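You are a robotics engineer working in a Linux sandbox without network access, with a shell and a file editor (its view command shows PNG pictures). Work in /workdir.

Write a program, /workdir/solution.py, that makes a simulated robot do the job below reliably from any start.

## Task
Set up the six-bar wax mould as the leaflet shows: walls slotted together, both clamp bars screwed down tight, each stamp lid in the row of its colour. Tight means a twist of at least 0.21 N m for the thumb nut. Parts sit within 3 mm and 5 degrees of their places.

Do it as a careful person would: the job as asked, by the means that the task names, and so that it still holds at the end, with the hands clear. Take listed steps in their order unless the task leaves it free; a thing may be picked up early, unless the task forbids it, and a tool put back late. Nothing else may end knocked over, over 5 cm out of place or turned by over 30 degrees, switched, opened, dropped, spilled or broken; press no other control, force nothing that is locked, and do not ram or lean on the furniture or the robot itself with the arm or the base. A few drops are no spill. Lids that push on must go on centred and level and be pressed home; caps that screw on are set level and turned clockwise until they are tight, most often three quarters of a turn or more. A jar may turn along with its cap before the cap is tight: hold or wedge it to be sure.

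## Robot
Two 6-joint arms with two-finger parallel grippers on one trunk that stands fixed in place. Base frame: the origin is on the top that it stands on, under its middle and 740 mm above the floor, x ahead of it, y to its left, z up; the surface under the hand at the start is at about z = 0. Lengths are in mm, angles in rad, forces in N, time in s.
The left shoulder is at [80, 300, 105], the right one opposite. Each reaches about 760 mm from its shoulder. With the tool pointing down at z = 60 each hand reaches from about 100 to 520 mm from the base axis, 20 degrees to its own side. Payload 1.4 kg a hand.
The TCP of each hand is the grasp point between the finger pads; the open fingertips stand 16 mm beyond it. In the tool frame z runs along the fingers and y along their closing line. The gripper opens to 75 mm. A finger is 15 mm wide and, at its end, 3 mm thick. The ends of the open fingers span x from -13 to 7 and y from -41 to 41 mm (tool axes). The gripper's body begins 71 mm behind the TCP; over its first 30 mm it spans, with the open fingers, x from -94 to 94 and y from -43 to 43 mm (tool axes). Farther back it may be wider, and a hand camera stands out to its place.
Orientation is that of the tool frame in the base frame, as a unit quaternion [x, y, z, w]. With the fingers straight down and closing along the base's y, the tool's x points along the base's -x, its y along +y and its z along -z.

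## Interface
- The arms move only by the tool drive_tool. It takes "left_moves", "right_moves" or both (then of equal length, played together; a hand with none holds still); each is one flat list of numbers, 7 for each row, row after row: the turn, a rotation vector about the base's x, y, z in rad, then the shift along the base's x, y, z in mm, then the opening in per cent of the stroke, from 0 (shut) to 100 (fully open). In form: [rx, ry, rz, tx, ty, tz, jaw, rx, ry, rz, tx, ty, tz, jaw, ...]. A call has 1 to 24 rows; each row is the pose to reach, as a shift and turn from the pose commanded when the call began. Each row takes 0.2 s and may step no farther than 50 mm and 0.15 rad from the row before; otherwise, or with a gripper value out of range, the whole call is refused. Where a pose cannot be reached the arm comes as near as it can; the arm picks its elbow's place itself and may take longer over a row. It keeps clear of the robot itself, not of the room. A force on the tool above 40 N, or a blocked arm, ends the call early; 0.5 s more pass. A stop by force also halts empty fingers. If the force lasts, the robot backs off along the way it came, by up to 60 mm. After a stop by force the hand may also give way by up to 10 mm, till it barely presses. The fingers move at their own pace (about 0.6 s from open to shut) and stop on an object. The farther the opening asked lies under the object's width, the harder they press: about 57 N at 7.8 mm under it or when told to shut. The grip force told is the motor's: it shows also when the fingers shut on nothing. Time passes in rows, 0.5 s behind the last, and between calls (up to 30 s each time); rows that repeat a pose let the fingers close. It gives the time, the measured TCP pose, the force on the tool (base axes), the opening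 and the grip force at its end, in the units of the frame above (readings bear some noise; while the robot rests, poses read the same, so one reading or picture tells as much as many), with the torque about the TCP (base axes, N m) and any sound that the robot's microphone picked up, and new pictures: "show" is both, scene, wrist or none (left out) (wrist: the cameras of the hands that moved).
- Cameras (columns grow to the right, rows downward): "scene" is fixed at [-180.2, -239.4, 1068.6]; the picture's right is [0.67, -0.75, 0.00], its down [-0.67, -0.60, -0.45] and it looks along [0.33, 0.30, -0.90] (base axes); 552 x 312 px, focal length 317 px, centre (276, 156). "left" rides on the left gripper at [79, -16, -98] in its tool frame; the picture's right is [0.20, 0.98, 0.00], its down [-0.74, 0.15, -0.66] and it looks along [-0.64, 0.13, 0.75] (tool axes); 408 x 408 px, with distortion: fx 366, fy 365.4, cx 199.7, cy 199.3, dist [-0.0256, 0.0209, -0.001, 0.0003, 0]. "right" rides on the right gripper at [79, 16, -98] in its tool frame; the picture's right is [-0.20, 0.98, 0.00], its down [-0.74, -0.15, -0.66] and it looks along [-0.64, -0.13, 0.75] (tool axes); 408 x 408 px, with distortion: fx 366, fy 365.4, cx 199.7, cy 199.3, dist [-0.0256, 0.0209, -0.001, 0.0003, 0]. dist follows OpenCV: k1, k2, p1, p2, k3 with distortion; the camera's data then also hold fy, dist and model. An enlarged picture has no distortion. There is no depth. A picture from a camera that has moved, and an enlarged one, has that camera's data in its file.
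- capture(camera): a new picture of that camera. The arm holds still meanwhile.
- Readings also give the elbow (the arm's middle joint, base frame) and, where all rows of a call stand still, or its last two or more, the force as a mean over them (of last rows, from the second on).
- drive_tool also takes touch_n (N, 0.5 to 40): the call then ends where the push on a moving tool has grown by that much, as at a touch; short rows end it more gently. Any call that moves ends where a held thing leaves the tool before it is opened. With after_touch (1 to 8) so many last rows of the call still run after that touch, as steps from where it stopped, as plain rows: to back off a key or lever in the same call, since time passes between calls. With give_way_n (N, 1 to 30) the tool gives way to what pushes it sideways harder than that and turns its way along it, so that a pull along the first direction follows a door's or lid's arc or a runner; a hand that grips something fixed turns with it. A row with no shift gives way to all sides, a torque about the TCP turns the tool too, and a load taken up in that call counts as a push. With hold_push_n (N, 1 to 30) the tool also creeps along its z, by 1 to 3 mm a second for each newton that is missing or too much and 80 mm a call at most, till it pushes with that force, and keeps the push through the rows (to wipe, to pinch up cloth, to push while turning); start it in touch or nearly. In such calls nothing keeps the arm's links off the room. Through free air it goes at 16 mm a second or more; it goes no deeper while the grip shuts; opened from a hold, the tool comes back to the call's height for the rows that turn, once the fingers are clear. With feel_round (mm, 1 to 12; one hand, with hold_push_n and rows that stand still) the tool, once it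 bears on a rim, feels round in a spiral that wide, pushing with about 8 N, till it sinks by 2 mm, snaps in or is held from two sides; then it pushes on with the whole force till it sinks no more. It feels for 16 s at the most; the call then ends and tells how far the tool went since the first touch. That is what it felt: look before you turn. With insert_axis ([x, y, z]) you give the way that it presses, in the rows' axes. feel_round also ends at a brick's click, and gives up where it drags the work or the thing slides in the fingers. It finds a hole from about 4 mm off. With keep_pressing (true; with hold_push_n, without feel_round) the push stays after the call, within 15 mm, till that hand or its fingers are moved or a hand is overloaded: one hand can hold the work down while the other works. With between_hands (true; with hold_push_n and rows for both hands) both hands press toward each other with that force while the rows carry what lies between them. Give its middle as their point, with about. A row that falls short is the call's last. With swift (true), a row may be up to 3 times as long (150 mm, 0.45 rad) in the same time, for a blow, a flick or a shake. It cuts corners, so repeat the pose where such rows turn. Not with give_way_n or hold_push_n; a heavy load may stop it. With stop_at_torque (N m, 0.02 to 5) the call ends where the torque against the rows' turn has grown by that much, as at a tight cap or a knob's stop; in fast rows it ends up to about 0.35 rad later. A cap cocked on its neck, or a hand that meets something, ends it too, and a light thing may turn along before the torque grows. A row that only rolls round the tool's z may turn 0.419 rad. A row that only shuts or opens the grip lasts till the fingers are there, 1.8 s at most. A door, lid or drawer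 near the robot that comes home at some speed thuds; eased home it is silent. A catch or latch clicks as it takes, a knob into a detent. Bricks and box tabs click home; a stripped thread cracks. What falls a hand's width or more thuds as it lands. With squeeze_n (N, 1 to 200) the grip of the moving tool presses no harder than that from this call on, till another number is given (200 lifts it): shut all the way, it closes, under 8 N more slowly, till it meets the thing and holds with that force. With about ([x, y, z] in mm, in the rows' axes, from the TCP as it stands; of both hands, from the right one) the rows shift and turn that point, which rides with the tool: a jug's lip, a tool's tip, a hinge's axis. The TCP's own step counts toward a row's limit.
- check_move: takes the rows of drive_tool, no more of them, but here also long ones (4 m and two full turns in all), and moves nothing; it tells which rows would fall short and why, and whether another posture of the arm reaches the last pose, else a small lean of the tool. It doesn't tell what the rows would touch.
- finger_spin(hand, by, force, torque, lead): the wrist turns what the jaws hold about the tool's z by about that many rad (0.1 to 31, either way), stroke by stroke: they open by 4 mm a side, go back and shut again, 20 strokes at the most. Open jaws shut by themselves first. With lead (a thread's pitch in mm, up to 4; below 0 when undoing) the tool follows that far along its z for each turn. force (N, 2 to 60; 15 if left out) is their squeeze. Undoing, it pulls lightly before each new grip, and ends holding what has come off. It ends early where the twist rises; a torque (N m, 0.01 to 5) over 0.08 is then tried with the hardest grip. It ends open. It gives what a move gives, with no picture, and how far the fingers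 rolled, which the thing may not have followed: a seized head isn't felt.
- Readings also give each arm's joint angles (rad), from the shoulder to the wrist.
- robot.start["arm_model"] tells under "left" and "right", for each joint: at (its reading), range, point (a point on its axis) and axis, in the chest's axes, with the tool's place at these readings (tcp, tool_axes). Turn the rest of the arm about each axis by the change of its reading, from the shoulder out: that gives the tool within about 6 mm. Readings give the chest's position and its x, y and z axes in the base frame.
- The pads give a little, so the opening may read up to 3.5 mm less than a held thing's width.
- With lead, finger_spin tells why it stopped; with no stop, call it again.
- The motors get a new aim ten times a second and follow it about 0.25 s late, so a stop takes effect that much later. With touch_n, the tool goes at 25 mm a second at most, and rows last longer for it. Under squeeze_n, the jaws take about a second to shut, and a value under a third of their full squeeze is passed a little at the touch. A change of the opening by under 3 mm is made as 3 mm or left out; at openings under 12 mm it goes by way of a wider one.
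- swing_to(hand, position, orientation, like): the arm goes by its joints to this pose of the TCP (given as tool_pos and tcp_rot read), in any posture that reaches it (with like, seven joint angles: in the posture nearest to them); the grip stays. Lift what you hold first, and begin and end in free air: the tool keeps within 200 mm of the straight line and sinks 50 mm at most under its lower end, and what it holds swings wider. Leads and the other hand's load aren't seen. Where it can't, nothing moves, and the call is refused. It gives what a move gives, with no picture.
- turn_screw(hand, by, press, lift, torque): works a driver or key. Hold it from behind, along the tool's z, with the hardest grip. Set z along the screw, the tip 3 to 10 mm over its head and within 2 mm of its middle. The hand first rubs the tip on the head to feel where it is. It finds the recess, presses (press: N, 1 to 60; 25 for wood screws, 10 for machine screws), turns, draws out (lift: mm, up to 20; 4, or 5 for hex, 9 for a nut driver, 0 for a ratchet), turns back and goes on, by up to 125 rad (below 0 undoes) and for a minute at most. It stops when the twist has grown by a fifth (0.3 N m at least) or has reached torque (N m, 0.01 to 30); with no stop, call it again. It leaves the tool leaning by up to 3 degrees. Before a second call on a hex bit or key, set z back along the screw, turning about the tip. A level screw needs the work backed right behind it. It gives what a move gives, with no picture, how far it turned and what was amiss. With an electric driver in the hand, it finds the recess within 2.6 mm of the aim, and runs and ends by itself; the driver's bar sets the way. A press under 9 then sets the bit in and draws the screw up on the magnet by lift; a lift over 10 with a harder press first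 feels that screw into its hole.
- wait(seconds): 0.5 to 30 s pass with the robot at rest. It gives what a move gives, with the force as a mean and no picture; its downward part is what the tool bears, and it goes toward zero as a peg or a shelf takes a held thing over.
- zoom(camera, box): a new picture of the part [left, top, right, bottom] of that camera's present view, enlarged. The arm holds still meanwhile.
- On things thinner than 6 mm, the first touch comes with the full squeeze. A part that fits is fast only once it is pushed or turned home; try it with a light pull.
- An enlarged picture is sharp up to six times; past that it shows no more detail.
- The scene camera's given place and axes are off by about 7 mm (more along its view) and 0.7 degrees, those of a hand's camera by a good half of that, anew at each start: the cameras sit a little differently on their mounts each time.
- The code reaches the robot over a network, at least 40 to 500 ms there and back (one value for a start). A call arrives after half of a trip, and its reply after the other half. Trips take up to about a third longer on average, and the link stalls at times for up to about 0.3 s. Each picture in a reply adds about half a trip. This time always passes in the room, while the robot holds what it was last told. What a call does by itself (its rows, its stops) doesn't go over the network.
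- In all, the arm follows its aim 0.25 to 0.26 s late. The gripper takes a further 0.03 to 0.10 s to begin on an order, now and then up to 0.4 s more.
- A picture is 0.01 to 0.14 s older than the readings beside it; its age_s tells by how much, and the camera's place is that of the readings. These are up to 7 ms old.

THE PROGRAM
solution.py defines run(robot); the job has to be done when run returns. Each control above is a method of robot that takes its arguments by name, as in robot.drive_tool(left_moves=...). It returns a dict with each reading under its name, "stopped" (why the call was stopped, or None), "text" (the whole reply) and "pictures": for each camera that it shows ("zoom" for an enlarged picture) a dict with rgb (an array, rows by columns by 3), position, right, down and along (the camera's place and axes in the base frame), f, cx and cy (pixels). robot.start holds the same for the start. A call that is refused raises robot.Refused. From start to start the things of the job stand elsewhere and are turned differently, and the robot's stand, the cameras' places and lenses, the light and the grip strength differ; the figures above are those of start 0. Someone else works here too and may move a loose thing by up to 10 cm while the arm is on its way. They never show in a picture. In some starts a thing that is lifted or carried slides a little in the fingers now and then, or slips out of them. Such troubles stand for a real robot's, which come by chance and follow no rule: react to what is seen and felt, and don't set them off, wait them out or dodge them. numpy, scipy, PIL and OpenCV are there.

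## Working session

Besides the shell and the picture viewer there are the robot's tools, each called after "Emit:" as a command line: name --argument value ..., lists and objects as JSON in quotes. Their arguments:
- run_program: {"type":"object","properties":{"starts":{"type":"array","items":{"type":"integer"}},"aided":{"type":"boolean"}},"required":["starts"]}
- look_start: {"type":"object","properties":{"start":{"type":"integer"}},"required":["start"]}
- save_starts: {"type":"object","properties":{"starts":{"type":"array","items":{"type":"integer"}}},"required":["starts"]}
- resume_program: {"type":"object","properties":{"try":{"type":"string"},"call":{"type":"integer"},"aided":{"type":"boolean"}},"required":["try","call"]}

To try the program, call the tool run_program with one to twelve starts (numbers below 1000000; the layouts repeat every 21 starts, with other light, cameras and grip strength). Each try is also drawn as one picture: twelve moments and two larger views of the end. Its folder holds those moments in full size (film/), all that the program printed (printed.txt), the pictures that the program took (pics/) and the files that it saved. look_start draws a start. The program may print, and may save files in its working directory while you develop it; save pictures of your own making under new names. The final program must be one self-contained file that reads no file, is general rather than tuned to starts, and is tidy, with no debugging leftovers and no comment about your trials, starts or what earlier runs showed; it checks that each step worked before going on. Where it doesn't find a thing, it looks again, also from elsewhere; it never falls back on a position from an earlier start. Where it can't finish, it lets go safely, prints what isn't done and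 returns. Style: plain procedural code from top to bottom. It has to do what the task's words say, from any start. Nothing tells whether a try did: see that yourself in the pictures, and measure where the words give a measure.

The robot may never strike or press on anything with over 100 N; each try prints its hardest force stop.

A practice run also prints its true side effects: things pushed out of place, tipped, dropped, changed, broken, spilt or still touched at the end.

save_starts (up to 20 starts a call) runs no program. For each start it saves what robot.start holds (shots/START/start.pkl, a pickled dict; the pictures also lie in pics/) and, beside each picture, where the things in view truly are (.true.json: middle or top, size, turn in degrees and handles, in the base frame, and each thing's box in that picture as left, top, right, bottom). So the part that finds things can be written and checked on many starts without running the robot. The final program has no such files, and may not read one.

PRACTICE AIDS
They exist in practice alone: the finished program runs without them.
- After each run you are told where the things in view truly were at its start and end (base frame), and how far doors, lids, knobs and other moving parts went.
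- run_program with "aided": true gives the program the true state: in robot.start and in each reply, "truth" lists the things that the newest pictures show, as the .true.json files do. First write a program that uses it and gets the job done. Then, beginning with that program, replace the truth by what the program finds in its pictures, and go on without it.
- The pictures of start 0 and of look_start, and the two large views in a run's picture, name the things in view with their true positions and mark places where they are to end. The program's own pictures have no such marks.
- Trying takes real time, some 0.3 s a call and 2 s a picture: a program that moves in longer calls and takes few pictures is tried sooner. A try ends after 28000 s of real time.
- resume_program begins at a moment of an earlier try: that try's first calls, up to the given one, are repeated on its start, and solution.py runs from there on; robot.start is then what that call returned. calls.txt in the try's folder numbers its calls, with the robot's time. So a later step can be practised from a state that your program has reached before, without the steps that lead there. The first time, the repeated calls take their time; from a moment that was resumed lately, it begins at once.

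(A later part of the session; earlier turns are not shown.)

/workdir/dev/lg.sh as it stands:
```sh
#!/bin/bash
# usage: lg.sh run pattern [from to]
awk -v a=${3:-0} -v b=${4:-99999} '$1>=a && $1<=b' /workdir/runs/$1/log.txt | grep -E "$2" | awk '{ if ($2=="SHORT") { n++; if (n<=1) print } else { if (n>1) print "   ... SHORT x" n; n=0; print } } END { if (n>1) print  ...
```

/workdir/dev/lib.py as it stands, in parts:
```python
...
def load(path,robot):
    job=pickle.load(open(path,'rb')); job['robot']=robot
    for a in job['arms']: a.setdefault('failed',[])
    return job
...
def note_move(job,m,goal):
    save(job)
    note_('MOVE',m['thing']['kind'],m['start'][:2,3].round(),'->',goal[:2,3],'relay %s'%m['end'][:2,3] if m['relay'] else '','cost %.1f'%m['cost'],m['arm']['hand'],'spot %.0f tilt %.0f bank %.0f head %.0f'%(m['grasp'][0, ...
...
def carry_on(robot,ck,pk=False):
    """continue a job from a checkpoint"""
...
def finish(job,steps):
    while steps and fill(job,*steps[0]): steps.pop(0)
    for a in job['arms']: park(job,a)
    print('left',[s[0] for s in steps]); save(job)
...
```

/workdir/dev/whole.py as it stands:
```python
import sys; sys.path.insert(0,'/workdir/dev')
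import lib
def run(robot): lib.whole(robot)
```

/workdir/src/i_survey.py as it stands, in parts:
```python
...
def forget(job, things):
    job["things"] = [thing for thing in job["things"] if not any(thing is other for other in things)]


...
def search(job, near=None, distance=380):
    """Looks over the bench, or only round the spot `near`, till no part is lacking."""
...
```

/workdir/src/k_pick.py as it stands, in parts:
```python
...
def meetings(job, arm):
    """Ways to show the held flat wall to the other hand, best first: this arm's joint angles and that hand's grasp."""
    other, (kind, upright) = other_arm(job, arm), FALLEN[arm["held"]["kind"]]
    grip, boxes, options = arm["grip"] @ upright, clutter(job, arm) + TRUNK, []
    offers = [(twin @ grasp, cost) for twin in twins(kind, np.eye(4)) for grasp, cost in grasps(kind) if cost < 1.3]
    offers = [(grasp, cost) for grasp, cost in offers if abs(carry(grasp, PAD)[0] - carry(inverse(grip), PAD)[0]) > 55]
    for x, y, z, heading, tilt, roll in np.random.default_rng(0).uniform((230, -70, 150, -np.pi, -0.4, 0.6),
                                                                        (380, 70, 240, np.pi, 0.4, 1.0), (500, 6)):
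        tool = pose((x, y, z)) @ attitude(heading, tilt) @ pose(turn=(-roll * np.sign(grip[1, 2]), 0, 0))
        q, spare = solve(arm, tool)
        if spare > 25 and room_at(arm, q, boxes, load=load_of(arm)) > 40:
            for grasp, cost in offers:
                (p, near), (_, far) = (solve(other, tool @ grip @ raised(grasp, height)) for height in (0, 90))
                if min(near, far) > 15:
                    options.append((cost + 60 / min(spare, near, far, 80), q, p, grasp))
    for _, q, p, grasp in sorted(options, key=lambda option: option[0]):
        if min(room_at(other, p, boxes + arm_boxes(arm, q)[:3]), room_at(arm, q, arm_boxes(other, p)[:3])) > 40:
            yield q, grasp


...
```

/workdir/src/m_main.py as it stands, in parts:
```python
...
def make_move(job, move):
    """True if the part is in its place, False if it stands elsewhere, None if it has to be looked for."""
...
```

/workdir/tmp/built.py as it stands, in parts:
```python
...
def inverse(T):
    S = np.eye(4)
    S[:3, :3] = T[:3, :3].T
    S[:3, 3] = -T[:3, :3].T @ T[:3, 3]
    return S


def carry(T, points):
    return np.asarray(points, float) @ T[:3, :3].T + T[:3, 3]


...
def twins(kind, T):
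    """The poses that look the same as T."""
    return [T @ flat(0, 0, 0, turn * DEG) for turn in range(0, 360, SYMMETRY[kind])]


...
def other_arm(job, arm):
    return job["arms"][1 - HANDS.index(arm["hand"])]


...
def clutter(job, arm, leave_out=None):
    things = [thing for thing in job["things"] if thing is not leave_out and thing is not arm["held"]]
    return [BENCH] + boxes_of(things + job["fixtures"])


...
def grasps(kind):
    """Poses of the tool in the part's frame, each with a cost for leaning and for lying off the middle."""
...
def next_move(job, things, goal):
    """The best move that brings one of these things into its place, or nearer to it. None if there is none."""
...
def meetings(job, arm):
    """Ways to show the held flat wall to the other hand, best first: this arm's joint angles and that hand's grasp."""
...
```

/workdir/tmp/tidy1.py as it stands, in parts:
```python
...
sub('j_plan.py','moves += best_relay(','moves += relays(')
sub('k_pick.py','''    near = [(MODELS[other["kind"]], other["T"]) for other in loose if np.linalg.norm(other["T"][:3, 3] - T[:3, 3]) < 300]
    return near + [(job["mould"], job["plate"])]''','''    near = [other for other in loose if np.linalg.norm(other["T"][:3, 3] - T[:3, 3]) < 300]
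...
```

```bash
cd /workdir; cat > tmp/c8.py <<'EOF'
import sys; sys.path.insert(0,'dev')
from lib import *
job=pickle.load(open('runs/065_start229/ck_190.pkl','rb')); arm=job['arms'][0]; th=job['things'][-1]
G=grasps(th['kind'])
for gi in [i for i,(g,c) in enumerate(G) if abs(g[2,0])<0.01][:12:3]:
    arm['held']=th; arm['grip']=inverse(G[gi][0])
    other,(kind,upright)=other_arm(job,arm),FALLEN[th['kind']]
    grip,boxes=arm['grip']@upright,clutter(job,arm)+TRUNK
    offers=[(twin@g,c) for twin in twins(kind,np.eye(4)) for g,c in grasps(kind) if c<1.3]
    print('pad',carry(inverse(grip),PAD),sorted({round(carry(g,PAD)[0]) for g,c in offers}),len([1 for g,c in offers if abs(carry(g,PAD)[0]-carry(inverse(grip),PAD)[0])>55]),len(list(islice(meetings(job,arm),100))))
print(sorted({(round(carry(g,PAD)[0]),round(c,1)) for g,c in grasps('short wall') if abs(g[2,0])<0.01}))
EOF
python3 tmp/c8.py
```

```text
pad [-90.  -5.  17.] [-25, -12, 0, 12, 25] 110 100
pad [-70.  -5.  17.] [-25, -12, 0, 12, 25] 88 100
pad [20. -5. 17.] [-25, -12, 0, 12, 25] 0 0
pad [70. -5. 17.] [-25, -12, 0, 12, 25] 88 100
[(-76, 2.3), (-40, 0.6), (-32, 0.4), (-22, 0.2), (0, 0.0), (22, 0.2), (32, 0.4), (40, 0.6), (76, 2.3)]
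```

```bash
cd /workdir; cat > tmp/e4.py <<'EOF'
import sys; sys.path.insert(0,'dev'); from ed import sub
sub('k_pick.py','''    offers = [(twin @ grasp, cost) for twin in twins(kind, np.eye(4)) for grasp, cost in grasps(kind) if cost < 1.3]
    offers = [(grasp, cost) for grasp, cost in offers if abs(carry(grasp, PAD)[0] - carry(inverse(grip), PAD)[0]) > 55]
''','''    offers = [(twin @ grasp, cost) for twin in twins(kind, np.eye(4)) for grasp, cost in grasps(kind)]
    offers = [(grasp, cost) for grasp, cost in offers if abs(carry(grasp, PAD)[0] - carry(inverse(grip), PAD)[0]) > 55]
    offers = sorted(offers, key=lambda offer: offer[1])[:40]
''')
EOF
python3 tmp/e4.py; python3 tmp/c8.py; cat > solution.py <<'EOF'
import sys; sys.path.insert(0,'/workdir/dev')
import lib
def run(robot):
    job,steps=lib.carry_on(robot,'065_start229/ck_190.pkl',True); job['robot'].limit=700
    t=job['things'][-1]; m=lib.next_move(job,[t],steps[0][2]); lib.note_move(job,m,steps[0][2]); print(lib.make_move(job,m))
    lib.forget(job,[t]); lib.search(job,t['T'][:3,3]*[1,1,0]); t=job['things'][-1]; print(job['robot'].n,t['kind'],t['T'][:3,3])
    lib.finish(job,steps[:3])
EOF
head -3 runs/065_start229/calls.txt | cut -c1-80; tail -1 runs/065_start229/calls.txt | cut -c1-80
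```

```text
pad [-90.  -5.  17.] [-25, -12, 0, 12, 25] 110 48
pad [-70.  -5.  17.] [-25, -12, 0, 12, 25] 88 100
pad [20. -5. 17.] [-25, -12, 0, 12, 25] 0 100
pad [70. -5. 17.] [-25, -12, 0, 12, 25] 88 100
[(-76, 2.3), (-40, 0.6), (-32, 0.4), (-22, 0.2), (0, 0.0), (22, 0.2), (32, 0.4), (40, 0.6), (76, 2.3)]
1 0.1 s capture
2 0.4 s capture
3 4.2 s drive_tool
216 342.6 s capture
```

Emit:
resume_program --try "065_start229" --call 190 --aided true

```text
start 229: the program ran to its end; ended at 605 s after 159 calls; force stops 0; side effects: none; picture: runs/066_start229/film.png
truly, at the start (base frame, mm): long mould wall middle [376.0, 412.0, 21.0], turned 0.0 degrees; long mould wall middle [376.0, 448.0, 21.0], turned 0.0 degrees; long mould wall middle [376.0, 484.0, 21.0], turned 0.0 degrees; short mould wall middle [376.0, 520.0, 18.0], turned 0.0 degrees; short mould wall middle [376.0, 556.0, 18.0], turned 0.0 degrees; short mould wall middle [376.0, 592.0, 18.0], turned 0.0 degrees; short mould wall middle [325.0, 710.0, 14.0], turned 179.0 degrees; clamp bar middle [176.0, 311.0, 6.0], turned 94.0 degrees; clamp bar middle [265.0, 182.0, 6.0], turned -90.0 degrees; stamp lid middle [528.0, -67.0, 16.0], turned -91.0 degrees; stamp lid middle [217.0, -51.0, 16.0], turned 87.0 degrees; stamp lid middle [395.0, -146.0, 16.0], turned -78.0 degrees; stamp lid middle [400.0, -19.0, 16.0], turned -14.0 degrees; stamp lid middle [78.0, -140.0, 16.0], turned -139.0 degrees; stamp lid middle [559.0, -186.0, 16.0], turned 59.0 degrees; thumb nut middle [290.0, -90.0, 9.0], turned 88.0 degrees
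truly, at the end (base frame, mm): long mould wall middle [338.0, 200.0, 27.0], turned -90.0 degrees; long mould wall middle [464.0, 200.0, 27.0], turned 90.0 degrees; long mould wall middle [401.0, 200.0, 27.0], turned -90.0 degrees; short mould wall middle [376.0, 520.0, 18.0], turned 0.0 degrees; short mould wall middle [376.0, 556.0, 18.0], turned 0.0 degrees; short mould wall middle [376.0, 592.0, 18.0], turned 0.0 degrees; short mould wall middle [325.0, 710.0, 14.0], turned 179.0 degrees; clamp bar middle [176.0, 311.0, 6.0], turned 94.0 degrees; clamp bar middle [265.0, 182.0, 6.0], turned -90.0 degrees; stamp lid middle [528.0, -67.0, 16.0], turned -91.0 degrees; stamp lid middle [217.0, -51.0, 16.0], turned 87.0 degrees; stamp lid middle [395.0, -146.0, 16.0], turned -78.0 degrees; stamp lid middle [400.0, -19.0, 16.0], turned -14.0 degrees; stamp lid middle [78.0, -140.0, 16.0], turned -139.0 degrees; stamp lid middle [559.0, -186.0, 16.0], turned 59.0 degrees; thumb nut middle [290.0, -90.0, 9.0], turned 88.0 degrees
None
246 long wall [ 365.24 -259.01    0.  ]
left []
```

```bash
cd /workdir; cp dev/whole.py solution.py
```

```text
(no output)
```

Emit:
run_program --starts '[141,144,294,238,252,298,281,270,287,223,234,248]' --aided true

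```text
start 141: the program ran to its end; ended at 1885 s after 1231 calls; force stops 0; side effects: none; picture: runs/067_start141/film.png
truly, at the start (base frame, mm): long mould wall middle [376.0, 412.0, 21.0], turned 0.0 degrees; long mould wall middle [376.0, 448.0, 21.0], turned 0.0 degrees; long mould wall middle [376.0, 484.0, 21.0], turned 0.0 degrees; short mould wall middle [376.0, 520.0, 18.0], turned 0.0 degrees; short mould wall middle [376.0, 556.0, 18.0], turned 0.0 degrees; short mould wall middle [305.0, 681.0, 14.0], turned 10.0 degrees; short mould wall middle [376.0, 628.0, 18.0], turned 0.0 degrees; clamp bar middle [189.0, 199.0, 6.0], turned -93.0 degrees; clamp bar middle [250.0, 231.0, 6.0], turned -86.0 degrees; stamp lid middle [495.0, -83.0, 16.0], turned -72.0 degrees; stamp lid middle [125.0, -156.0, 16.0], turned -67.0 degrees; stamp lid middle [322.0, -208.0, 16.0], turned -16.0 degrees; stamp lid middle [297.0, -49.0, 16.0], turned -85.0 degrees; stamp lid middle [391.0, -76.0, 16.0], turned -96.0 degrees; stamp lid middle [534.0, -216.0, 16.0], turned -47.0 degrees; thumb nut middle [228.0, 15.0, 9.0], turned -102.0 degrees
truly, at the end (base frame, mm): long mould wall middle [464.0, 200.0, 27.0], turned 90.0 degrees; long mould wall middle [401.0, 200.0, 27.0], turned -90.0 degrees; long mould wall middle [338.0, 200.0, 27.0], turned -90.0 degrees; short mould wall middle [401.0, 65.0, 30.0], turned 0.0 degrees; short mould wall middle [401.0, 154.0, 30.0], turned 0.0 degrees; short mould wall middle [401.0, 244.0, 30.0], turned 0.0 degrees; short mould wall middle [402.0, 335.0, 30.0], turned 0.0 degrees; clamp bar middle [323.0, 200.0, 44.0], turned -90.0 degrees; clamp bar middle [479.0, 200.0, 44.0], turned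 90.0 degrees; stamp lid middle [369.0, 290.0, 54.0], turned -90.0 degrees; stamp lid middle [433.0, 289.0, 54.0], turned 90.0 degrees; stamp lid middle [370.0, 200.0, 54.0], turned 89.0 degrees; stamp lid middle [433.0, 199.0, 54.0], turned -90.0 degrees; stamp lid middle [432.0, 110.0, 54.0], turned -90.0 degrees; stamp lid middle [369.0, 109.0, 54.0], turned -90.0 degrees; thumb nut middle [479.0, 200.0, 59.0], turned -54.0 degrees
873 lid outcome False []
877 lid outcome None []
The mould is set up.

start 144: the program ran to its end; ended at 2530 s after 1454 calls; force stops 0; side effects: none; picture: runs/067_start144/film.png
truly, at the start (base frame, mm): long mould wall middle [376.0, 512.0, 21.0], turned 0.0 degrees; long mould wall middle [376.0, 548.0, 21.0], turned 0.0 degrees; long mould wall middle [376.0, 584.0, 21.0], turned 0.0 degrees; short mould wall middle [376.0, 620.0, 18.0], turned 0.0 degrees; short mould wall middle [464.0, 842.0, 14.0], turned 131.0 degrees; short mould wall middle [376.0, 692.0, 18.0], turned 0.0 degrees; short mould wall middle [376.0, 728.0, 18.0], turned 0.0 degrees; clamp bar middle [126.0, 467.0, 6.0], turned -175.0 degrees; clamp bar middle [254.0, 237.0, 6.0], turned 95.0 degrees; stamp lid middle [511.0, -16.0, 16.0], turned 6.0 degrees; stamp lid middle [231.0, -161.0, 16.0], turned -156.0 degrees; stamp lid middle [353.0, -154.0, 16.0], turned -73.0 degrees; stamp lid middle [230.0, -13.0, 16.0], turned -38.0 degrees; stamp lid middle [134.0, 126.0, 16.0], turned -109.0 degrees; stamp lid middle [644.0, -59.0, 16.0], turned 139.0 degrees; thumb nut middle [339.0, 25.0, 9.0], turned 130.0 degrees
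truly, at the end (base frame, mm): long mould wall middle [464.0, 300.0, 27.0], turned -90.0 degrees; long mould wall middle [401.0, 300.0, 27.0], turned 90.0 degrees; long mould wall middle [338.0, 300.0, 27.0], turned 90.0 degrees; short mould wall middle [401.0, 165.0, 30.0], turned 0.0 degrees; short mould wall middle [401.0, 345.0, 30.0], turned 180.0 degrees; short mould wall middle [401.0, 255.0, 30.0], turned 0.0 degrees; short mould wall middle [401.0, 435.0, 30.0], turned 180.0 degrees; clamp bar middle [323.0, 299.0, 44.0], turned -90.0 degrees; clamp bar middle [479.0, 300.0, 44.0], turned -90.0 degrees; stamp lid middle [369.0, 390.0, 54.0], turned 90.0 degrees; stamp lid middle [432.0, 390.0, 54.0], turned -89.0 degrees; stamp lid middle [370.0, 300.0, 54.0], turned -90.0 degrees; stamp lid middle [432.0, 300.0, 54.0], turned 91.0 degrees; stamp lid middle [432.0, 210.0, 54.0], turned 90.0 degrees; stamp lid middle [370.0, 210.0, 54.0], turned -90.0 degrees; thumb nut middle [479.0, 300.0, 59.0], turned -24.0 degrees
362 STOPPED drive_tool stopped in row 3 (left hand): the arm was blocked (hand on something outside); the commanded pose is now the m
364 short wall outcome False []
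529 short wall outcome False []
912 nut outcome False []
1039 nut outcome False []
The mould is set up.

start 294: the program ran to its end; ended at 2243 s after 1316 calls; force stops 0; side effects: none; picture: runs/067_start294/film.png
truly, at the start (base frame, mm): long mould wall middle [376.0, 412.0, 21.0], turned 0.0 degrees; long mould wall middle [376.0, 448.0, 21.0], turned 0.0 degrees; long mould wall middle [376.0, 484.0, 21.0], turned 0.0 degrees; short mould wall middle [195.0, 479.0, 14.0], turned 90.0 degrees; short mould wall middle [524.0, 248.0, 14.0], turned -86.0 degrees; short mould wall middle [425.0, 728.0, 14.0], turned -38.0 degrees; clamp bar middle [207.0, 194.0, 6.0], turned -92.0 degrees; clamp bar middle [254.0, 187.0, 6.0], turned -90.0 degrees; stamp lid middle [465.0, -47.0, 16.0], turned -87.0 degrees; stamp lid middle [120.0, 108.0, 16.0], turned -74.0 degrees; stamp lid middle [308.0, -273.0, 16.0], turned 102.0 degrees; stamp lid middle [71.0, -137.0, 16.0], turned -152.0 degrees; stamp lid middle [339.0, -57.0, 16.0], turned -62.0 degrees; stamp lid middle [576.0, -173.0, 16.0], turned -131.0 degrees; thumb nut middle [234.0, -39.0, 9.0], turned 11.0 degrees; leaflet middle [650.0, 113.0, 133.0], turned -89.0 degrees
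truly, at the end (base frame, mm): long mould wall middle [464.0, 200.0, 27.0], turned 90.0 degrees; long mould wall middle [401.0, 200.0, 27.0], turned -90.0 degrees; long mould wall middle [338.0, 200.0, 27.0], turned -90.0 degrees; short mould wall middle [401.0, 65.0, 30.0], turned 0.0 degrees; short mould wall middle [401.0, 245.0, 30.0], turned 180.0 degrees; short mould wall middle [401.0, 155.0, 30.0], turned 0.0 degrees; short mould wall middle [402.0, 335.0, 30.0], turned -180.0 degrees; clamp bar middle [323.0, 199.0, 44.0], turned -90.0 degrees; clamp bar middle [479.0, 200.0, 44.0], turned 90.0 degrees; stamp lid middle [370.0, 290.0, 54.0], turned -90.0 degrees; stamp lid middle [433.0, 290.0, 54.0], turned 90.0 degrees; stamp lid middle [370.0, 200.0, 54.0], turned 90.0 degrees; stamp lid middle [432.0, 200.0, 54.0], turned -90.0 degrees; stamp lid middle [432.0, 110.0, 54.0], turned -90.0 degrees; stamp lid middle [370.0, 110.0, 54.0], turned -91.0 degrees; thumb nut middle [479.0, 200.0, 59.0], turned -163.0 degrees
478 short wall outcome None []
527 STOPPED drive_tool stopped in row 6 (left hand): the held thing left the tool; the commanded pose is now the measured one
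529 bar outcome None []
631 STOPPED drive_tool stopped in row 9 (left hand): the held thing left the tool; the commanded pose is now the measured one
633 nut outcome None []
805 rolled nut outcome False []
864 rolled nut outcome None []
The mould is set up.

start 238: the program ran to its end; ended at 2095 s after 1524 calls; force stops 0; side effects: none; picture: runs/067_start238/film.png
truly, at the start (base frame, mm): long mould wall middle [376.0, 212.0, 21.0], turned 0.0 degrees; long mould wall middle [376.0, 248.0, 21.0], turned 0.0 degrees; long mould wall middle [376.0, 284.0, 21.0], turned 0.0 degrees; short mould wall middle [484.0, 503.0, 14.0], turned 173.0 degrees; short mould wall middle [376.0, 356.0, 18.0], turned 0.0 degrees; short mould wall middle [376.0, 392.0, 18.0], turned 0.0 degrees; short mould wall middle [376.0, 428.0, 18.0], turned 0.0 degrees; clamp bar middle [177.0, 27.0, 6.0], turned -90.0 degrees; clamp bar middle [245.0, 2.0, 6.0], turned -93.0 degrees; stamp lid middle [303.0, -252.0, 16.0], turned 63.0 degrees; stamp lid middle [187.0, -395.0, 16.0], turned 67.0 degrees; stamp lid middle [375.0, -374.0, 16.0], turned -76.0 degrees; stamp lid middle [148.0, -203.0, 16.0], turned 2.0 degrees; stamp lid middle [460.0, -259.0, 16.0], turned -30.0 degrees; stamp lid middle [549.0, -398.0, 16.0], turned -26.0 degrees; thumb nut middle [303.0, -367.0, 9.0], turned 84.0 degrees
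truly, at the end (base frame, mm): long mould wall middle [464.0, 0.0, 27.0], turned -90.0 degrees; long mould wall middle [338.0, 0.0, 27.0], turned -90.0 degrees; long mould wall middle [401.0, 0.0, 27.0], turned -90.0 degrees; short mould wall middle [401.0, 135.0, 30.0], turned 180.0 degrees; short mould wall middle [401.0, -44.0, 30.0], turned 0.0 degrees; short mould wall middle [401.0, 45.0, 30.0], turned 0.0 degrees; short mould wall middle [401.0, -135.0, 30.0], turned 0.0 degrees; clamp bar middle [479.0, 0.0, 44.0], turned -90.0 degrees; clamp bar middle [323.0, 0.0, 44.0], turned -90.0 degrees; stamp lid middle [432.0, 91.0, 54.0], turned 90.0 degrees; stamp lid middle [369.0, 90.0, 54.0], turned 90.0 degrees; stamp lid middle [432.0, 1.0, 54.0], turned -90.0 degrees; stamp lid middle [369.0, 0.0, 54.0], turned 90.0 degrees; stamp lid middle [432.0, -90.0, 54.0], turned 90.0 degrees; stamp lid middle [369.0, -89.0, 54.0], turned 90.0 degrees; thumb nut middle [479.0, 0.0, 58.0], turned 43.0 degrees
The mould is set up.

start 252: the program ran to its end; ended at 2022 s after 1129 calls; force stops 0; side effects: none; picture: runs/067_start252/film.png
truly, at the start (base frame, mm): long mould wall middle [376.0, 412.0, 21.0], turned 0.0 degrees; long mould wall middle [376.0, 448.0, 21.0], turned 0.0 degrees; long mould wall middle [376.0, 484.0, 21.0], turned 0.0 degrees; short mould wall middle [195.0, 479.0, 14.0], turned 90.0 degrees; short mould wall middle [524.0, 248.0, 14.0], turned -86.0 degrees; short mould wall middle [376.0, 592.0, 18.0], turned 0.0 degrees; clamp bar middle [207.0, 194.0, 6.0], turned -92.0 degrees; clamp bar middle [254.0, 187.0, 6.0], turned -90.0 degrees; stamp lid middle [465.0, -47.0, 16.0], turned -87.0 degrees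; stamp lid middle [120.0, 108.0, 16.0], turned -74.0 degrees; stamp lid middle [308.0, -273.0, 16.0], turned 102.0 degrees; stamp lid middle [71.0, -137.0, 16.0], turned -152.0 degrees; stamp lid middle [339.0, -57.0, 16.0], turned -62.0 degrees; stamp lid middle [576.0, -173.0, 16.0], turned -131.0 degrees; thumb nut middle [417.0, -143.0, 9.0], turned 167.0 degrees; thumb nut middle [234.0, -39.0, 9.0], turned 11.0 degrees
truly, at the end (base frame, mm): long mould wall middle [464.0, 200.0, 27.0], turned 90.0 degrees; long mould wall middle [401.0, 200.0, 27.0], turned -90.0 degrees; long mould wall middle [338.0, 200.0, 27.0], turned -90.0 degrees; short mould wall middle [401.0, 65.0, 30.0], turned 0.0 degrees; short mould wall middle [401.0, 245.0, 30.0], turned 180.0 degrees; short mould wall middle [401.0, 155.0, 30.0], turned 0.0 degrees; short mould wall middle [401.0, 335.0, 30.0], turned 179.0 degrees; clamp bar middle [323.0, 201.0, 44.0], turned -90.0 degrees; clamp bar middle [479.0, 201.0, 44.0], turned 90.0 degrees; stamp lid middle [369.0, 291.0, 54.0], turned -90.0 degrees; stamp lid middle [433.0, 289.0, 54.0], turned 90.0 degrees; stamp lid middle [370.0, 200.0, 54.0], turned 90.0 degrees; stamp lid middle [432.0, 200.0, 54.0], turned -90.0 degrees; stamp lid middle [432.0, 110.0, 54.0], turned -90.0 degrees; stamp lid middle [369.0, 111.0, 54.0], turned -90.0 degrees; thumb nut middle [323.0, 200.0, 59.0], turned -153.0 degrees
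335 STOPPED drive_tool stopped in row 5 (left hand): the held thing left the tool; the commanded pose is now the measured one
337 short wall outcome None []
820 lid outcome False []
824 lid outcome None []
The mould is set up.

start 298: the program ran to its end; ended at 2516 s after 1385 calls; force stops 0; side effects: none; picture: runs/067_start298/film.png
truly, at the start (base frame, mm): long mould wall middle [376.0, 212.0, 21.0], turned 0.0 degrees; long mould wall middle [376.0, 248.0, 21.0], turned 0.0 degrees; long mould wall middle [376.0, 284.0, 21.0], turned 0.0 degrees; short mould wall middle [305.0, 520.0, 14.0], turned -139.0 degrees; short mould wall middle [376.0, 356.0, 18.0], turned 0.0 degrees; short mould wall middle [376.0, 392.0, 18.0], turned 0.0 degrees; short mould wall middle [376.0, 428.0, 18.0], turned 0.0 degrees; clamp bar middle [185.0, 13.0, 6.0], turned -86.0 degrees; clamp bar middle [106.0, -43.0, 6.0], turned -98.0 degrees; stamp lid middle [383.0, -412.0, 16.0], turned 4.0 degrees; stamp lid middle [278.0, -417.0, 16.0], turned -84.0 degrees; stamp lid middle [654.0, -266.0, 16.0], turned -112.0 degrees; stamp lid middle [306.0, -240.0, 16.0], turned 95.0 degrees; stamp lid middle [397.0, -265.0, 16.0], turned -102.0 degrees; stamp lid middle [575.0, -396.0, 16.0], turned 48.0 degrees; thumb nut middle [250.0, 24.0, 9.0], turned 171.0 degrees
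truly, at the end (base frame, mm): long mould wall middle [464.0, 0.0, 27.0], turned -90.0 degrees; long mould wall middle [338.0, 0.0, 27.0], turned -90.0 degrees; long mould wall middle [401.0, 0.0, 27.0], turned -90.0 degrees; short mould wall middle [401.0, 45.0, 30.0], turned -180.0 degrees; short mould wall middle [401.0, -45.0, 30.0], turned 0.0 degrees; short mould wall middle [401.0, 135.0, 30.0], turned 0.0 degrees; short mould wall middle [401.0, -135.0, 30.0], turned 0.0 degrees; clamp bar middle [479.0, 0.0, 44.0], turned -90.0 degrees; clamp bar middle [323.0, 0.0, 44.0], turned -90.0 degrees; stamp lid middle [433.0, 90.0, 54.0], turned 90.0 degrees; stamp lid middle [369.0, 90.0, 54.0], turned -89.0 degrees; stamp lid middle [370.0, 0.0, 54.0], turned -90.0 degrees; stamp lid middle [432.0, 0.0, 54.0], turned -90.0 degrees; stamp lid middle [432.0, -90.0, 54.0], turned -90.0 degrees; stamp lid middle [369.0, -90.0, 54.0], turned 90.0 degrees; thumb nut middle [479.0, 0.0, 59.0], turned 133.0 degrees
The mould is set up.

start 281: the program ran to its end; ended at 1963 s after 1106 calls; force stops 0; side effects: none; picture: runs/067_start281/film.png
truly, at the start (base frame, mm): long mould wall middle [376.0, 412.0, 21.0], turned 0.0 degrees; long mould wall middle [376.0, 448.0, 21.0], turned 0.0 degrees; long mould wall middle [376.0, 484.0, 21.0], turned 0.0 degrees; short mould wall middle [397.0, 707.0, 14.0], turned 140.0 degrees; short mould wall middle [376.0, 556.0, 18.0], turned 0.0 degrees; short mould wall middle [376.0, 592.0, 18.0], turned 0.0 degrees; short mould wall middle [376.0, 628.0, 18.0], turned 0.0 degrees; clamp bar middle [119.0, 65.0, 6.0], turned 89.0 degrees; clamp bar middle [248.0, 220.0, 6.0], turned -90.0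 degrees; stamp lid middle [347.0, -161.0, 16.0], turned -166.0 degrees; stamp lid middle [315.0, -261.0, 16.0], turned -2.0 degrees; stamp lid middle [274.0, -35.0, 16.0], turned -16.0 degrees; stamp lid middle [378.0, -22.0, 16.0], turned 102.0 degrees; stamp lid middle [646.0, -90.0, 16.0], turned -5.0 degrees; thumb nut middle [470.0, -134.0, 9.0], turned -117.0 degrees; leaflet middle [659.0, 172.0, 133.0], turned -92.0 degrees
truly, at the end (base frame, mm): long mould wall middle [464.0, 200.0, 27.0], turned 90.0 degrees; long mould wall middle [401.0, 200.0, 27.0], turned -90.0 degrees; long mould wall middle [338.0, 200.0, 27.0], turned -90.0 degrees; short mould wall middle [402.0, 335.0, 30.0], turned 180.0 degrees; short mould wall middle [402.0, 155.0, 30.0], turned 0.0 degrees; short mould wall middle [402.0, 245.0, 30.0], turned 0.0 degrees; clamp bar middle [323.0, 201.0, 44.0], turned 90.0 degrees; clamp bar middle [479.0, 201.0, 44.0], turned 90.0 degrees; stamp lid middle [432.0, 290.0, 54.0], turned 90.0 degrees; stamp lid middle [370.0, 290.0, 54.0], turned -90.0 degrees; stamp lid middle [370.0, 200.0, 54.0], turned 90.0 degrees; stamp lid middle [432.0, 200.0, 54.0], turned -90.0 degrees; stamp lid middle [433.0, 111.0, 54.0], turned -90.0 degrees; thumb nut middle [323.0, 200.0, 58.0], turned -113.0 degrees
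The mould is set up.

start 270: the program ran to its end; ended at 1596 s after 864 calls; force stops 0; side effects: none; picture: runs/067_start270/film.png
truly, at the start (base frame, mm): long mould wall middle [376.0, 512.0, 21.0], turned 0.0 degrees; long mould wall middle [376.0, 548.0, 21.0], turned 0.0 degrees; long mould wall middle [376.0, 584.0, 21.0], turned 0.0 degrees; short mould wall middle [376.0, 620.0, 18.0], turned 0.0 degrees; short mould wall middle [464.0, 842.0, 14.0], turned 131.0 degrees; short mould wall middle [376.0, 692.0, 18.0], turned 0.0 degrees; short mould wall middle [376.0, 728.0, 18.0], turned 0.0 degrees; clamp bar middle [126.0, 467.0, 6.0], turned -175.0 degrees; clamp bar middle [254.0, 237.0, 6.0], turned 95.0 degrees; stamp lid middle [511.0, -16.0, 16.0], turned 6.0 degrees; stamp lid middle [231.0, -161.0, 16.0], turned -156.0 degrees; stamp lid middle [353.0, -154.0, 16.0], turned -73.0 degrees; stamp lid middle [230.0, -13.0, 16.0], turned -38.0 degrees; stamp lid middle [134.0, 126.0, 16.0], turned -109.0 degrees; stamp lid middle [644.0, -59.0, 16.0], turned 139.0 degrees; thumb nut middle [339.0, 25.0, 9.0], turned 130.0 degrees
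truly, at the end (base frame, mm): long mould wall middle [464.0, 300.0, 27.0], turned -90.0 degrees; long mould wall middle [401.0, 300.0, 27.0], turned -90.0 degrees; long mould wall middle [338.0, 300.0, 27.0], turned 90.0 degrees; short mould wall middle [402.0, 165.0, 30.0], turned 0.0 degrees; short mould wall middle [401.0, 435.0, 30.0], turned 180.0 degrees; short mould wall middle [401.0, 255.0, 30.0], turned 0.0 degrees; short mould wall middle [401.0, 345.0, 30.0], turned 0.0 degrees; clamp bar middle [323.0, 300.0, 44.0], turned -90.0 degrees; clamp bar middle [479.0, 300.0, 44.0], turned -90.0 degrees; stamp lid middle [511.0, -16.0, 16.0], turned 6.0 degrees; stamp lid middle [231.0, -161.0, 16.0], turned -156.0 degrees; stamp lid middle [353.0, -154.0, 16.0], turned -73.0 degrees; stamp lid middle [230.0, -13.0, 16.0], turned -38.0 degrees; stamp lid middle [134.0, 126.0, 16.0], turned -109.0 degrees; stamp lid middle [644.0, -59.0, 16.0], turned 139.0 degrees; thumb nut middle [479.0, 300.0, 58.0], turned 130.0 degrees
Not in place: 1 x nut, 6 x lid

start 287: the program ran to its end; ended at 2391 s after 1416 calls; force stops 0; side effects: none; picture: runs/067_start287/film.png
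truly, at the start (base frame, mm): long mould wall middle [376.0, 212.0, 21.0], turned 0.0 degrees; long mould wall middle [376.0, 248.0, 21.0], turned 0.0 degrees; long mould wall middle [376.0, 284.0, 21.0], turned 0.0 degrees; short mould wall middle [376.0, 320.0, 18.0], turned 0.0 degrees; short mould wall middle [376.0, 356.0, 18.0], turned 0.0 degrees; short mould wall middle [376.0, 392.0, 18.0], turned 0.0 degrees; short mould wall middle [291.0, 487.0, 14.0], turned 173.0 degrees; clamp bar middle [178.0, 141.0, 6.0], turned 95.0 degrees; clamp bar middle [261.0, -6.0, 6.0], turned -90.0 degrees; stamp lid middle [476.0, -250.0, 16.0], turned -95.0 degrees; stamp lid middle [156.0, -64.0, 16.0], turned 161.0 degrees; stamp lid middle [380.0, -244.0, 16.0], turned -88.0 degrees; stamp lid middle [389.0, -409.0, 16.0], turned -35.0 degrees; stamp lid middle [277.0, -247.0, 16.0], turned -94.0 degrees; stamp lid middle [545.0, -364.0, 16.0], turned -90.0 degrees; thumb nut middle [76.0, 40.0, 9.0], turned -178.0 degrees
truly, at the end (base frame, mm): long mould wall middle [464.0, 0.0, 27.0], turned -90.0 degrees; long mould wall middle [338.0, 0.0, 27.0], turned -90.0 degrees; long mould wall middle [401.0, 0.0, 27.0], turned -90.0 degrees; short mould wall middle [401.0, -45.0, 30.0], turned 0.0 degrees; short mould wall middle [401.0, 46.0, 30.0], turned 0.0 degrees; short mould wall middle [401.0, 135.0, 30.0], turned 0.0 degrees; clamp bar middle [323.0, 0.0, 44.0], turned 90.0 degrees; clamp bar middle [479.0, 0.0, 44.0], turned -90.0 degrees; stamp lid middle [369.0, 90.0, 54.0], turned 90.0 degrees; stamp lid middle [432.0, 91.0, 54.0], turned -90.0 degrees; stamp lid middle [432.0, 0.0, 54.0], turned 90.0 degrees; stamp lid middle [370.0, 0.0, 54.0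], turned -90.0 degrees; stamp lid middle [432.0, -90.0, 54.0], turned -90.0 degrees; stamp lid middle [369.0, -90.0, 54.0], turned 90.0 degrees; thumb nut middle [323.0, 0.0, 59.0], turned -43.0 degrees; thumb nut middle [479.0, 0.0, 59.0], turned -47.0 degrees
1177 STOPPED drive_tool stopped in row 6 (left hand): the held thing left the tool; the commanded pose is now the measured one
The mould is set up.

start 223: the program ran to its end; ended at 2137 s after 2142 calls; force stops 0; side effects: none; picture: runs/067_start223/film.png
truly, at the start (base frame, mm): long mould wall middle [326.0, 362.0, 21.0], turned 0.0 degrees; long mould wall middle [326.0, 398.0, 21.0], turned 0.0 degrees; long mould wall middle [326.0, 434.0, 21.0], turned 0.0 degrees; short mould wall middle [326.0, 470.0, 18.0], turned 0.0 degrees; short mould wall middle [326.0, 506.0, 18.0], turned 0.0 degrees; short mould wall middle [326.0, 542.0, 18.0], turned 0.0 degrees; short mould wall middle [170.0, 633.0, 14.0], turned -143.0 degrees; clamp bar middle [148.0, 162.0, 6.0], turned -86.0 degrees; clamp bar middle [205.0, 172.0, 6.0], turned -90.0 degrees; stamp lid middle [458.0, -129.0, 16.0], turned 146.0 degrees; stamp lid middle [37.0, -125.0, 16.0], turned 135.0 degrees; stamp lid middle [333.0, -358.0, 16.0], turned -166.0 degrees; stamp lid middle [336.0, -100.0, 16.0], turned 179.0 degrees; stamp lid middle [199.0, -122.0, 16.0], turned -151.0 degrees; stamp lid middle [467.0, -300.0, 16.0], turned 15.0 degrees; thumb nut middle [130.0, -25.0, 9.0], turned -113.0 degrees
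truly, at the end (base frame, mm): long mould wall middle [414.0, 150.0, 27.0], turned -90.0 degrees; long mould wall middle [351.0, 150.0, 27.0], turned -90.0 degrees; long mould wall middle [288.0, 150.0, 27.0], turned -90.0 degrees; short mould wall middle [352.0, 15.0, 30.0], turned 0.0 degrees; short mould wall middle [352.0, 105.0, 30.0], turned 0.0 degrees; short mould wall middle [352.0, 285.0, 30.0], turned 0.0 degrees; short mould wall middle [352.0, 195.0, 30.0], turned -180.0 degrees; clamp bar middle [273.0, 150.0, 44.0], turned 90.0 degrees; clamp bar middle [429.0, 151.0, 44.0], turned 90.0 degrees; stamp lid middle [320.0, 241.0, 54.0], turned 90.0 degrees; stamp lid middle [382.0, 240.0, 54.0], turned -90.0 degrees; stamp lid middle [320.0, 151.0, 54.0], turned -90.0 degrees; stamp lid middle [383.0, 151.0, 54.0], turned -90.0 degrees; stamp lid middle [383.0, 61.0, 54.0], turned 90.0 degrees; stamp lid middle [319.0, 60.0, 54.0], turned 90.0 degrees; thumb nut middle [273.0, 150.0, 58.0], turned -118.0 degrees
The mould is set up.

start 234: the program ran to its end; ended at 1972 s after 1311 calls; force stops 0; side effects: none; picture: runs/067_start234/film.png
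truly, at the start (base frame, mm): long mould wall middle [376.0, 412.0, 21.0], turned 0.0 degrees; long mould wall middle [376.0, 448.0, 21.0], turned 0.0 degrees; long mould wall middle [376.0, 484.0, 21.0], turned 0.0 degrees; short mould wall middle [437.0, 698.0, 14.0], turned 168.0 degrees; short mould wall middle [376.0, 556.0, 18.0], turned 0.0 degrees; short mould wall middle [376.0, 592.0, 18.0], turned 0.0 degrees; short mould wall middle [376.0, 628.0, 18.0], turned 0.0 degrees; clamp bar middle [206.0, 195.0, 6.0], turned -91.0 degrees; clamp bar middle [261.0, 136.0, 6.0], turned -87.0 degrees; stamp lid middle [501.0, -60.0, 16.0], turned -110.0 degrees; stamp lid middle [197.0, -259.0, 16.0], turned -112.0 degrees; stamp lid middle [374.0, -191.0, 16.0], turned -105.0 degrees; stamp lid middle [193.0, -129.0, 16.0], turned -148.0 degrees; stamp lid middle [362.0, -41.0, 16.0], turned -111.0 degrees; stamp lid middle [540.0, -205.0, 16.0], turned 159.0 degrees; thumb nut middle [199.0, -28.0, 9.0], turned -54.0 degrees
truly, at the end (base frame, mm): long mould wall middle [464.0, 200.0, 27.0], turned -90.0 degrees; long mould wall middle [401.0, 200.0, 27.0], turned -90.0 degrees; long mould wall middle [338.0, 200.0, 27.0], turned -90.0 degrees; short mould wall middle [402.0, 335.0, 30.0], turned -180.0 degrees; short mould wall middle [402.0, 65.0, 30.0], turned 0.0 degrees; short mould wall middle [401.0, 155.0, 30.0], turned 0.0 degrees; short mould wall middle [401.0, 245.0, 30.0], turned 0.0 degrees; clamp bar middle [479.0, 201.0, 44.0], turned -90.0 degrees; clamp bar middle [323.0, 199.0, 44.0], turned -90.0 degrees; stamp lid middle [432.0, 290.0, 54.0], turned -90.0 degrees; stamp lid middle [370.0, 290.0, 54.0], turned -90.0 degrees; stamp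 lid middle [370.0, 200.0, 54.0], turned -89.0 degrees; stamp lid middle [433.0, 201.0, 54.0], turned -90.0 degrees; stamp lid middle [433.0, 111.0, 54.0], turned -90.0 degrees; stamp lid middle [370.0, 110.0, 54.0], turned -90.0 degrees; thumb nut middle [479.0, 200.0, 58.0], turned -1.0 degrees
The mould is set up.

start 248: the program ran to its end; ended at 2180 s after 1516 calls; force stops 0; side effects: none; picture: runs/067_start248/film.png
truly, at the start (base frame, mm): long mould wall middle [276.0, 212.0, 21.0], turned 0.0 degrees; long mould wall middle [276.0, 248.0, 21.0], turned 0.0 degrees; long mould wall middle [276.0, 284.0, 21.0], turned 0.0 degrees; short mould wall middle [276.0, 320.0, 18.0], turned 0.0 degrees; short mould wall middle [276.0, 356.0, 18.0], turned 0.0 degrees; short mould wall middle [276.0, 392.0, 18.0], turned 0.0 degrees; short mould wall middle [212.0, 485.0, 14.0], turned 21.0 degrees; clamp bar middle [87.0, -3.0, 6.0], turned -83.0 degrees; clamp bar middle [156.0, 19.0, 6.0], turned -87.0 degrees; stamp lid middle [398.0, -229.0, 16.0], turned -91.0 degrees; stamp lid middle [200.0, -515.0, 16.0], turned -153.0 degrees; stamp lid middle [366.0, -356.0, 16.0], turned -167.0 degrees; stamp lid middle [219.0, -411.0, 16.0], turned -161.0 degrees; stamp lid middle [320.0, -229.0, 16.0], turned -86.0 degrees; stamp lid middle [540.0, -401.0, 16.0], turned 68.0 degrees; thumb nut middle [-2.0, -168.0, 9.0], turned 110.0 degrees
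truly, at the end (base frame, mm): long mould wall middle [301.0, 0.0, 27.0], turned -90.0 degrees; long mould wall middle [238.0, 0.0, 27.0], turned -90.0 degrees; long mould wall middle [364.0, 0.0, 27.0], turned -90.0 degrees; short mould wall middle [301.0, -44.0, 30.0], turned 0.0 degrees; short mould wall middle [301.0, 46.0, 30.0], turned 0.0 degrees; short mould wall middle [301.0, 136.0, 30.0], turned 0.0 degrees; short mould wall middle [301.0, -134.0, 30.0], turned -180.0 degrees; clamp bar middle [223.0, 0.0, 44.0], turned -90.0 degrees; clamp bar middle [379.0, 1.0, 44.0], turned -90.0 degrees; stamp lid middle [270.0, 90.0, 54.0], turned -90.0 degrees; stamp lid middle [333.0, 90.0, 54.0], turned -90.0 degrees; stamp lid middle [270.0, 0.0, 54.0], turned -90.0 degrees; stamp lid middle [332.0, 1.0, 54.0], turned -90.0 degrees; stamp lid middle [332.0, -89.0, 54.0], turned -90.0 degrees; stamp lid middle [269.0, -89.0, 54.0], turned -91.0 degrees
The mould is set up.
```

```bash
cd /workdir; echo 270; W=150 dev/lg.sh 067_start270 "." 560 900 | grep -v "dab\|sighting" | tail -12; echo 144; W=220 dev/lg.sh 067_start144 "MOVE|OUTCOME|found|BARRED|NOPATH|gripped|SHORT|FORCE|STOPPED" 300 580; awk '$1>=350 && $1<=364' runs/067_start144/trace.txt | cut -c1-200; echo 287; W=150 dev/lg.sh 067_start287 "." 1150 1200
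```

```text
270
567   seen 0.95 0.98 127 [-0.09 -0.33 -0.82] top 0.3
567   OUTCOME True [([323.0, 300.0, 44.0], -90.0, 0)]
567   MOVE nut [338.  21.] -> [78.  0.]  cost 0.6 left spot -2 tilt -0 bank 0 head 43 t 305
581   gripped 26.8
594   rim 1.2
596   on [-0.36  0.61  6.38]
702   sweep 120 turned 2260 twists 0.5 [0.06 0.13 0.09 0.05 0.07 0.07 0.14 0.26 0.34 0.45 0.53 0.38 0.11 0.86]
705   OUTCOME True [([479.0, 300.0, 58.0], 130.0, 0)]
757   found rolled nut [-44.94  -2.97   0.  ] -171.9
832   found rolled nut [-41.   -19.09   0.  ] -166.0
862   found rolled nut [-41.17  -5.17   0.  ] 175.4
144
311   OUTCOME True [([400.0, 165.0, 30.0], 0.0, 0)]
311   MOVE short wall [377. 692.] -> [  0. -45.]  cost 1.5 left spot -26 tilt 20 bank 0 head 0 t 133
325   gripped 7.5
347   OUTCOME True [([401.0, 255.0, 30.0], 0.0, 0)]
347   MOVE short wall [380. 727.] -> [ 0. 45.]  cost 2.3 left spot -27 tilt 25 bank 0 head 360 t 164
360   FORCE left [-6.8, -8.1, 19.8] [-1.082, 0.906, 0.0, 0.819, 1.112, 1.175, -1.077]
361   FORCE left [-5.3, -2.3, 28.6] [-1.082, 0.901, 0.0, 0.838, 1.098, 1.175, -1.077]
362 STOPPED stopped in row 3 (left hand): the arm was blocked (hand on something outside); the commanded pose is now the measured one
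362   SHORT stopped in row 3 (left hand): the arm was blocked (hand on something outside); the commanded pose is now the measured one [] [ 1.07  0.93  0.89  1.05 -0.38 -1.09] [ 1.09  0.9   0.82  1.13 -0.42 -1.07]
364   OUTCOME False []
364   MOVE short wall [467. 840.] -> [ 0. 45.]  cost 4.3 left spot 21 tilt -0 bank 40 head 310 t 174
383   gripped 7.5
401   OUTCOME True [([401.0, 345.0, 30.0], -180.0, 0)]
519   found short wall [381.45 728.9    4.  ] -0.6
519   MOVE short wall [381. 729.] -> [  0. 135.]  cost 3.2 left spot -46 tilt 35 bank 0 head 359 t 294
529   OUTCOME False []
529   MOVE short wall [374. 738.] -> [  0. 135.]  cost 3.4 left spot 31 tilt -5 bank 0 head 180 t 301
542   gripped 7.5
560   OUTCOME True [([401.0, 434.0, 30.0], 180.0, 0)]
560   MOVE bar [255. 237.] -> [78.  0.]  cost 1.1 left spot -2 tilt -0 bank 0 head 275 t 338
574   gripped 19.7
353 rows 4 last [0.01, 0.013, -0.008, 6.762, 7.218, -35.563, 26.667] F [0.5, -0.3, 1.6] M [-0.08, 0.03, 0.06] q [-1.077, 0.939, 0.0, 0.712, 1.203, 1.187, -1.08] jaw 20.4
356 rows 6 last [0.032, -0.013, 0.011, 0.808, 1.192, -8.768, 26.667] F [1.5, 4.2, 7.2] M [-0.18, 0.08, -0.06] q [-1.077, 0.866, 0.0, 0.867, 1.08, 1.19, -1.073] jaw 20.4
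359 rows 4 last [-0.064, 0.023, -0.011, -3.289, -0.01, -46.067, 26.667] F [-6.5, -9.7, 11.9] M [-0.27, 0.13, -0.02] q [-1.084, 0.888, 0.0, 0.841, 1.094, 1.169, -1.077] jaw 20.7
360 rows 4 last [-0.01, 0.038, -0.009, 1.002, -2.645, -24.754, 26.667] F [-6.8, -8.1, 19.8] M [-0.49, 0.09, -0.08] q [-1.082, 0.906, 0.0, 0.819, 1.112, 1.175, -1.077] jaw 20.7
361 rows 3 last [-0.006, 0.016, -0.004, -0.771, -0.983, -20.813, 26.667] F [-5.3, -2.3, 28.6] M [-0.74, 0.22, -0.09] q [-1.082, 0.901, 0.0, 0.838, 1.098, 1.175, -1.077] jaw 20.7
362 rows 3 last [-0.006, 0.016, -0.004, -0.483, -0.447, -18.338, 26.667] F [1.6, 5.2, 6.0] M [-0.22, 0.0, 0.0] q [-1.086, 0.897, 0.0, 0.817, 1.134, 1.15, -1.068] jaw 20.4
363 rows 4 last [0.007, 0.048, -0.017, -0.247, 2.631, -36.85, 26.667] F [-0.2, 3.8, 15.9] M [-0.48, 0.09, -0.02] q [-1.082, 0.887, 0.0, 0.845, 1.091, 1.173, -1.07] jaw 20.7
364 rows 5 last [-0.014, 0.007, -0.0, 0.331, -0.292, 22.653, 26.667] F [-3.8, -7.4, 4.9] M [-0.19, -0.03, 0.05] q [-1.077, 0.932, 0.0, 0.75, 1.164, 1.19, -1.07] jaw 20.4
287
1177 STOPPED stopped in row 6 (left hand): the held thing left the tool; the commanded pose is now the measured one
1177   SHORT stopped in row 6 (left hand): the held thing left the tool; the commanded pose is now the measured one [] [-0.68  0.49  1.44  1.21 -0.63 
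1182   sweep 120 turned 2304 twists 0.7 [ 0.08  0.13 -0.01  0.02  0.05  0.11  0.11  0.2   0.07  0.65  0.45  0.14 -0.06  0.49]
1185   OUTCOME True [([323.0, 0.0, 59.0], -43.0, 0)]
1185   MOVE lid [ 278. -249.] -> [ 31.5 -90. ]  cost 0.5 right spot -1 tilt -5 bank 0 head 281 t 771
1200   gripped 16.8
```

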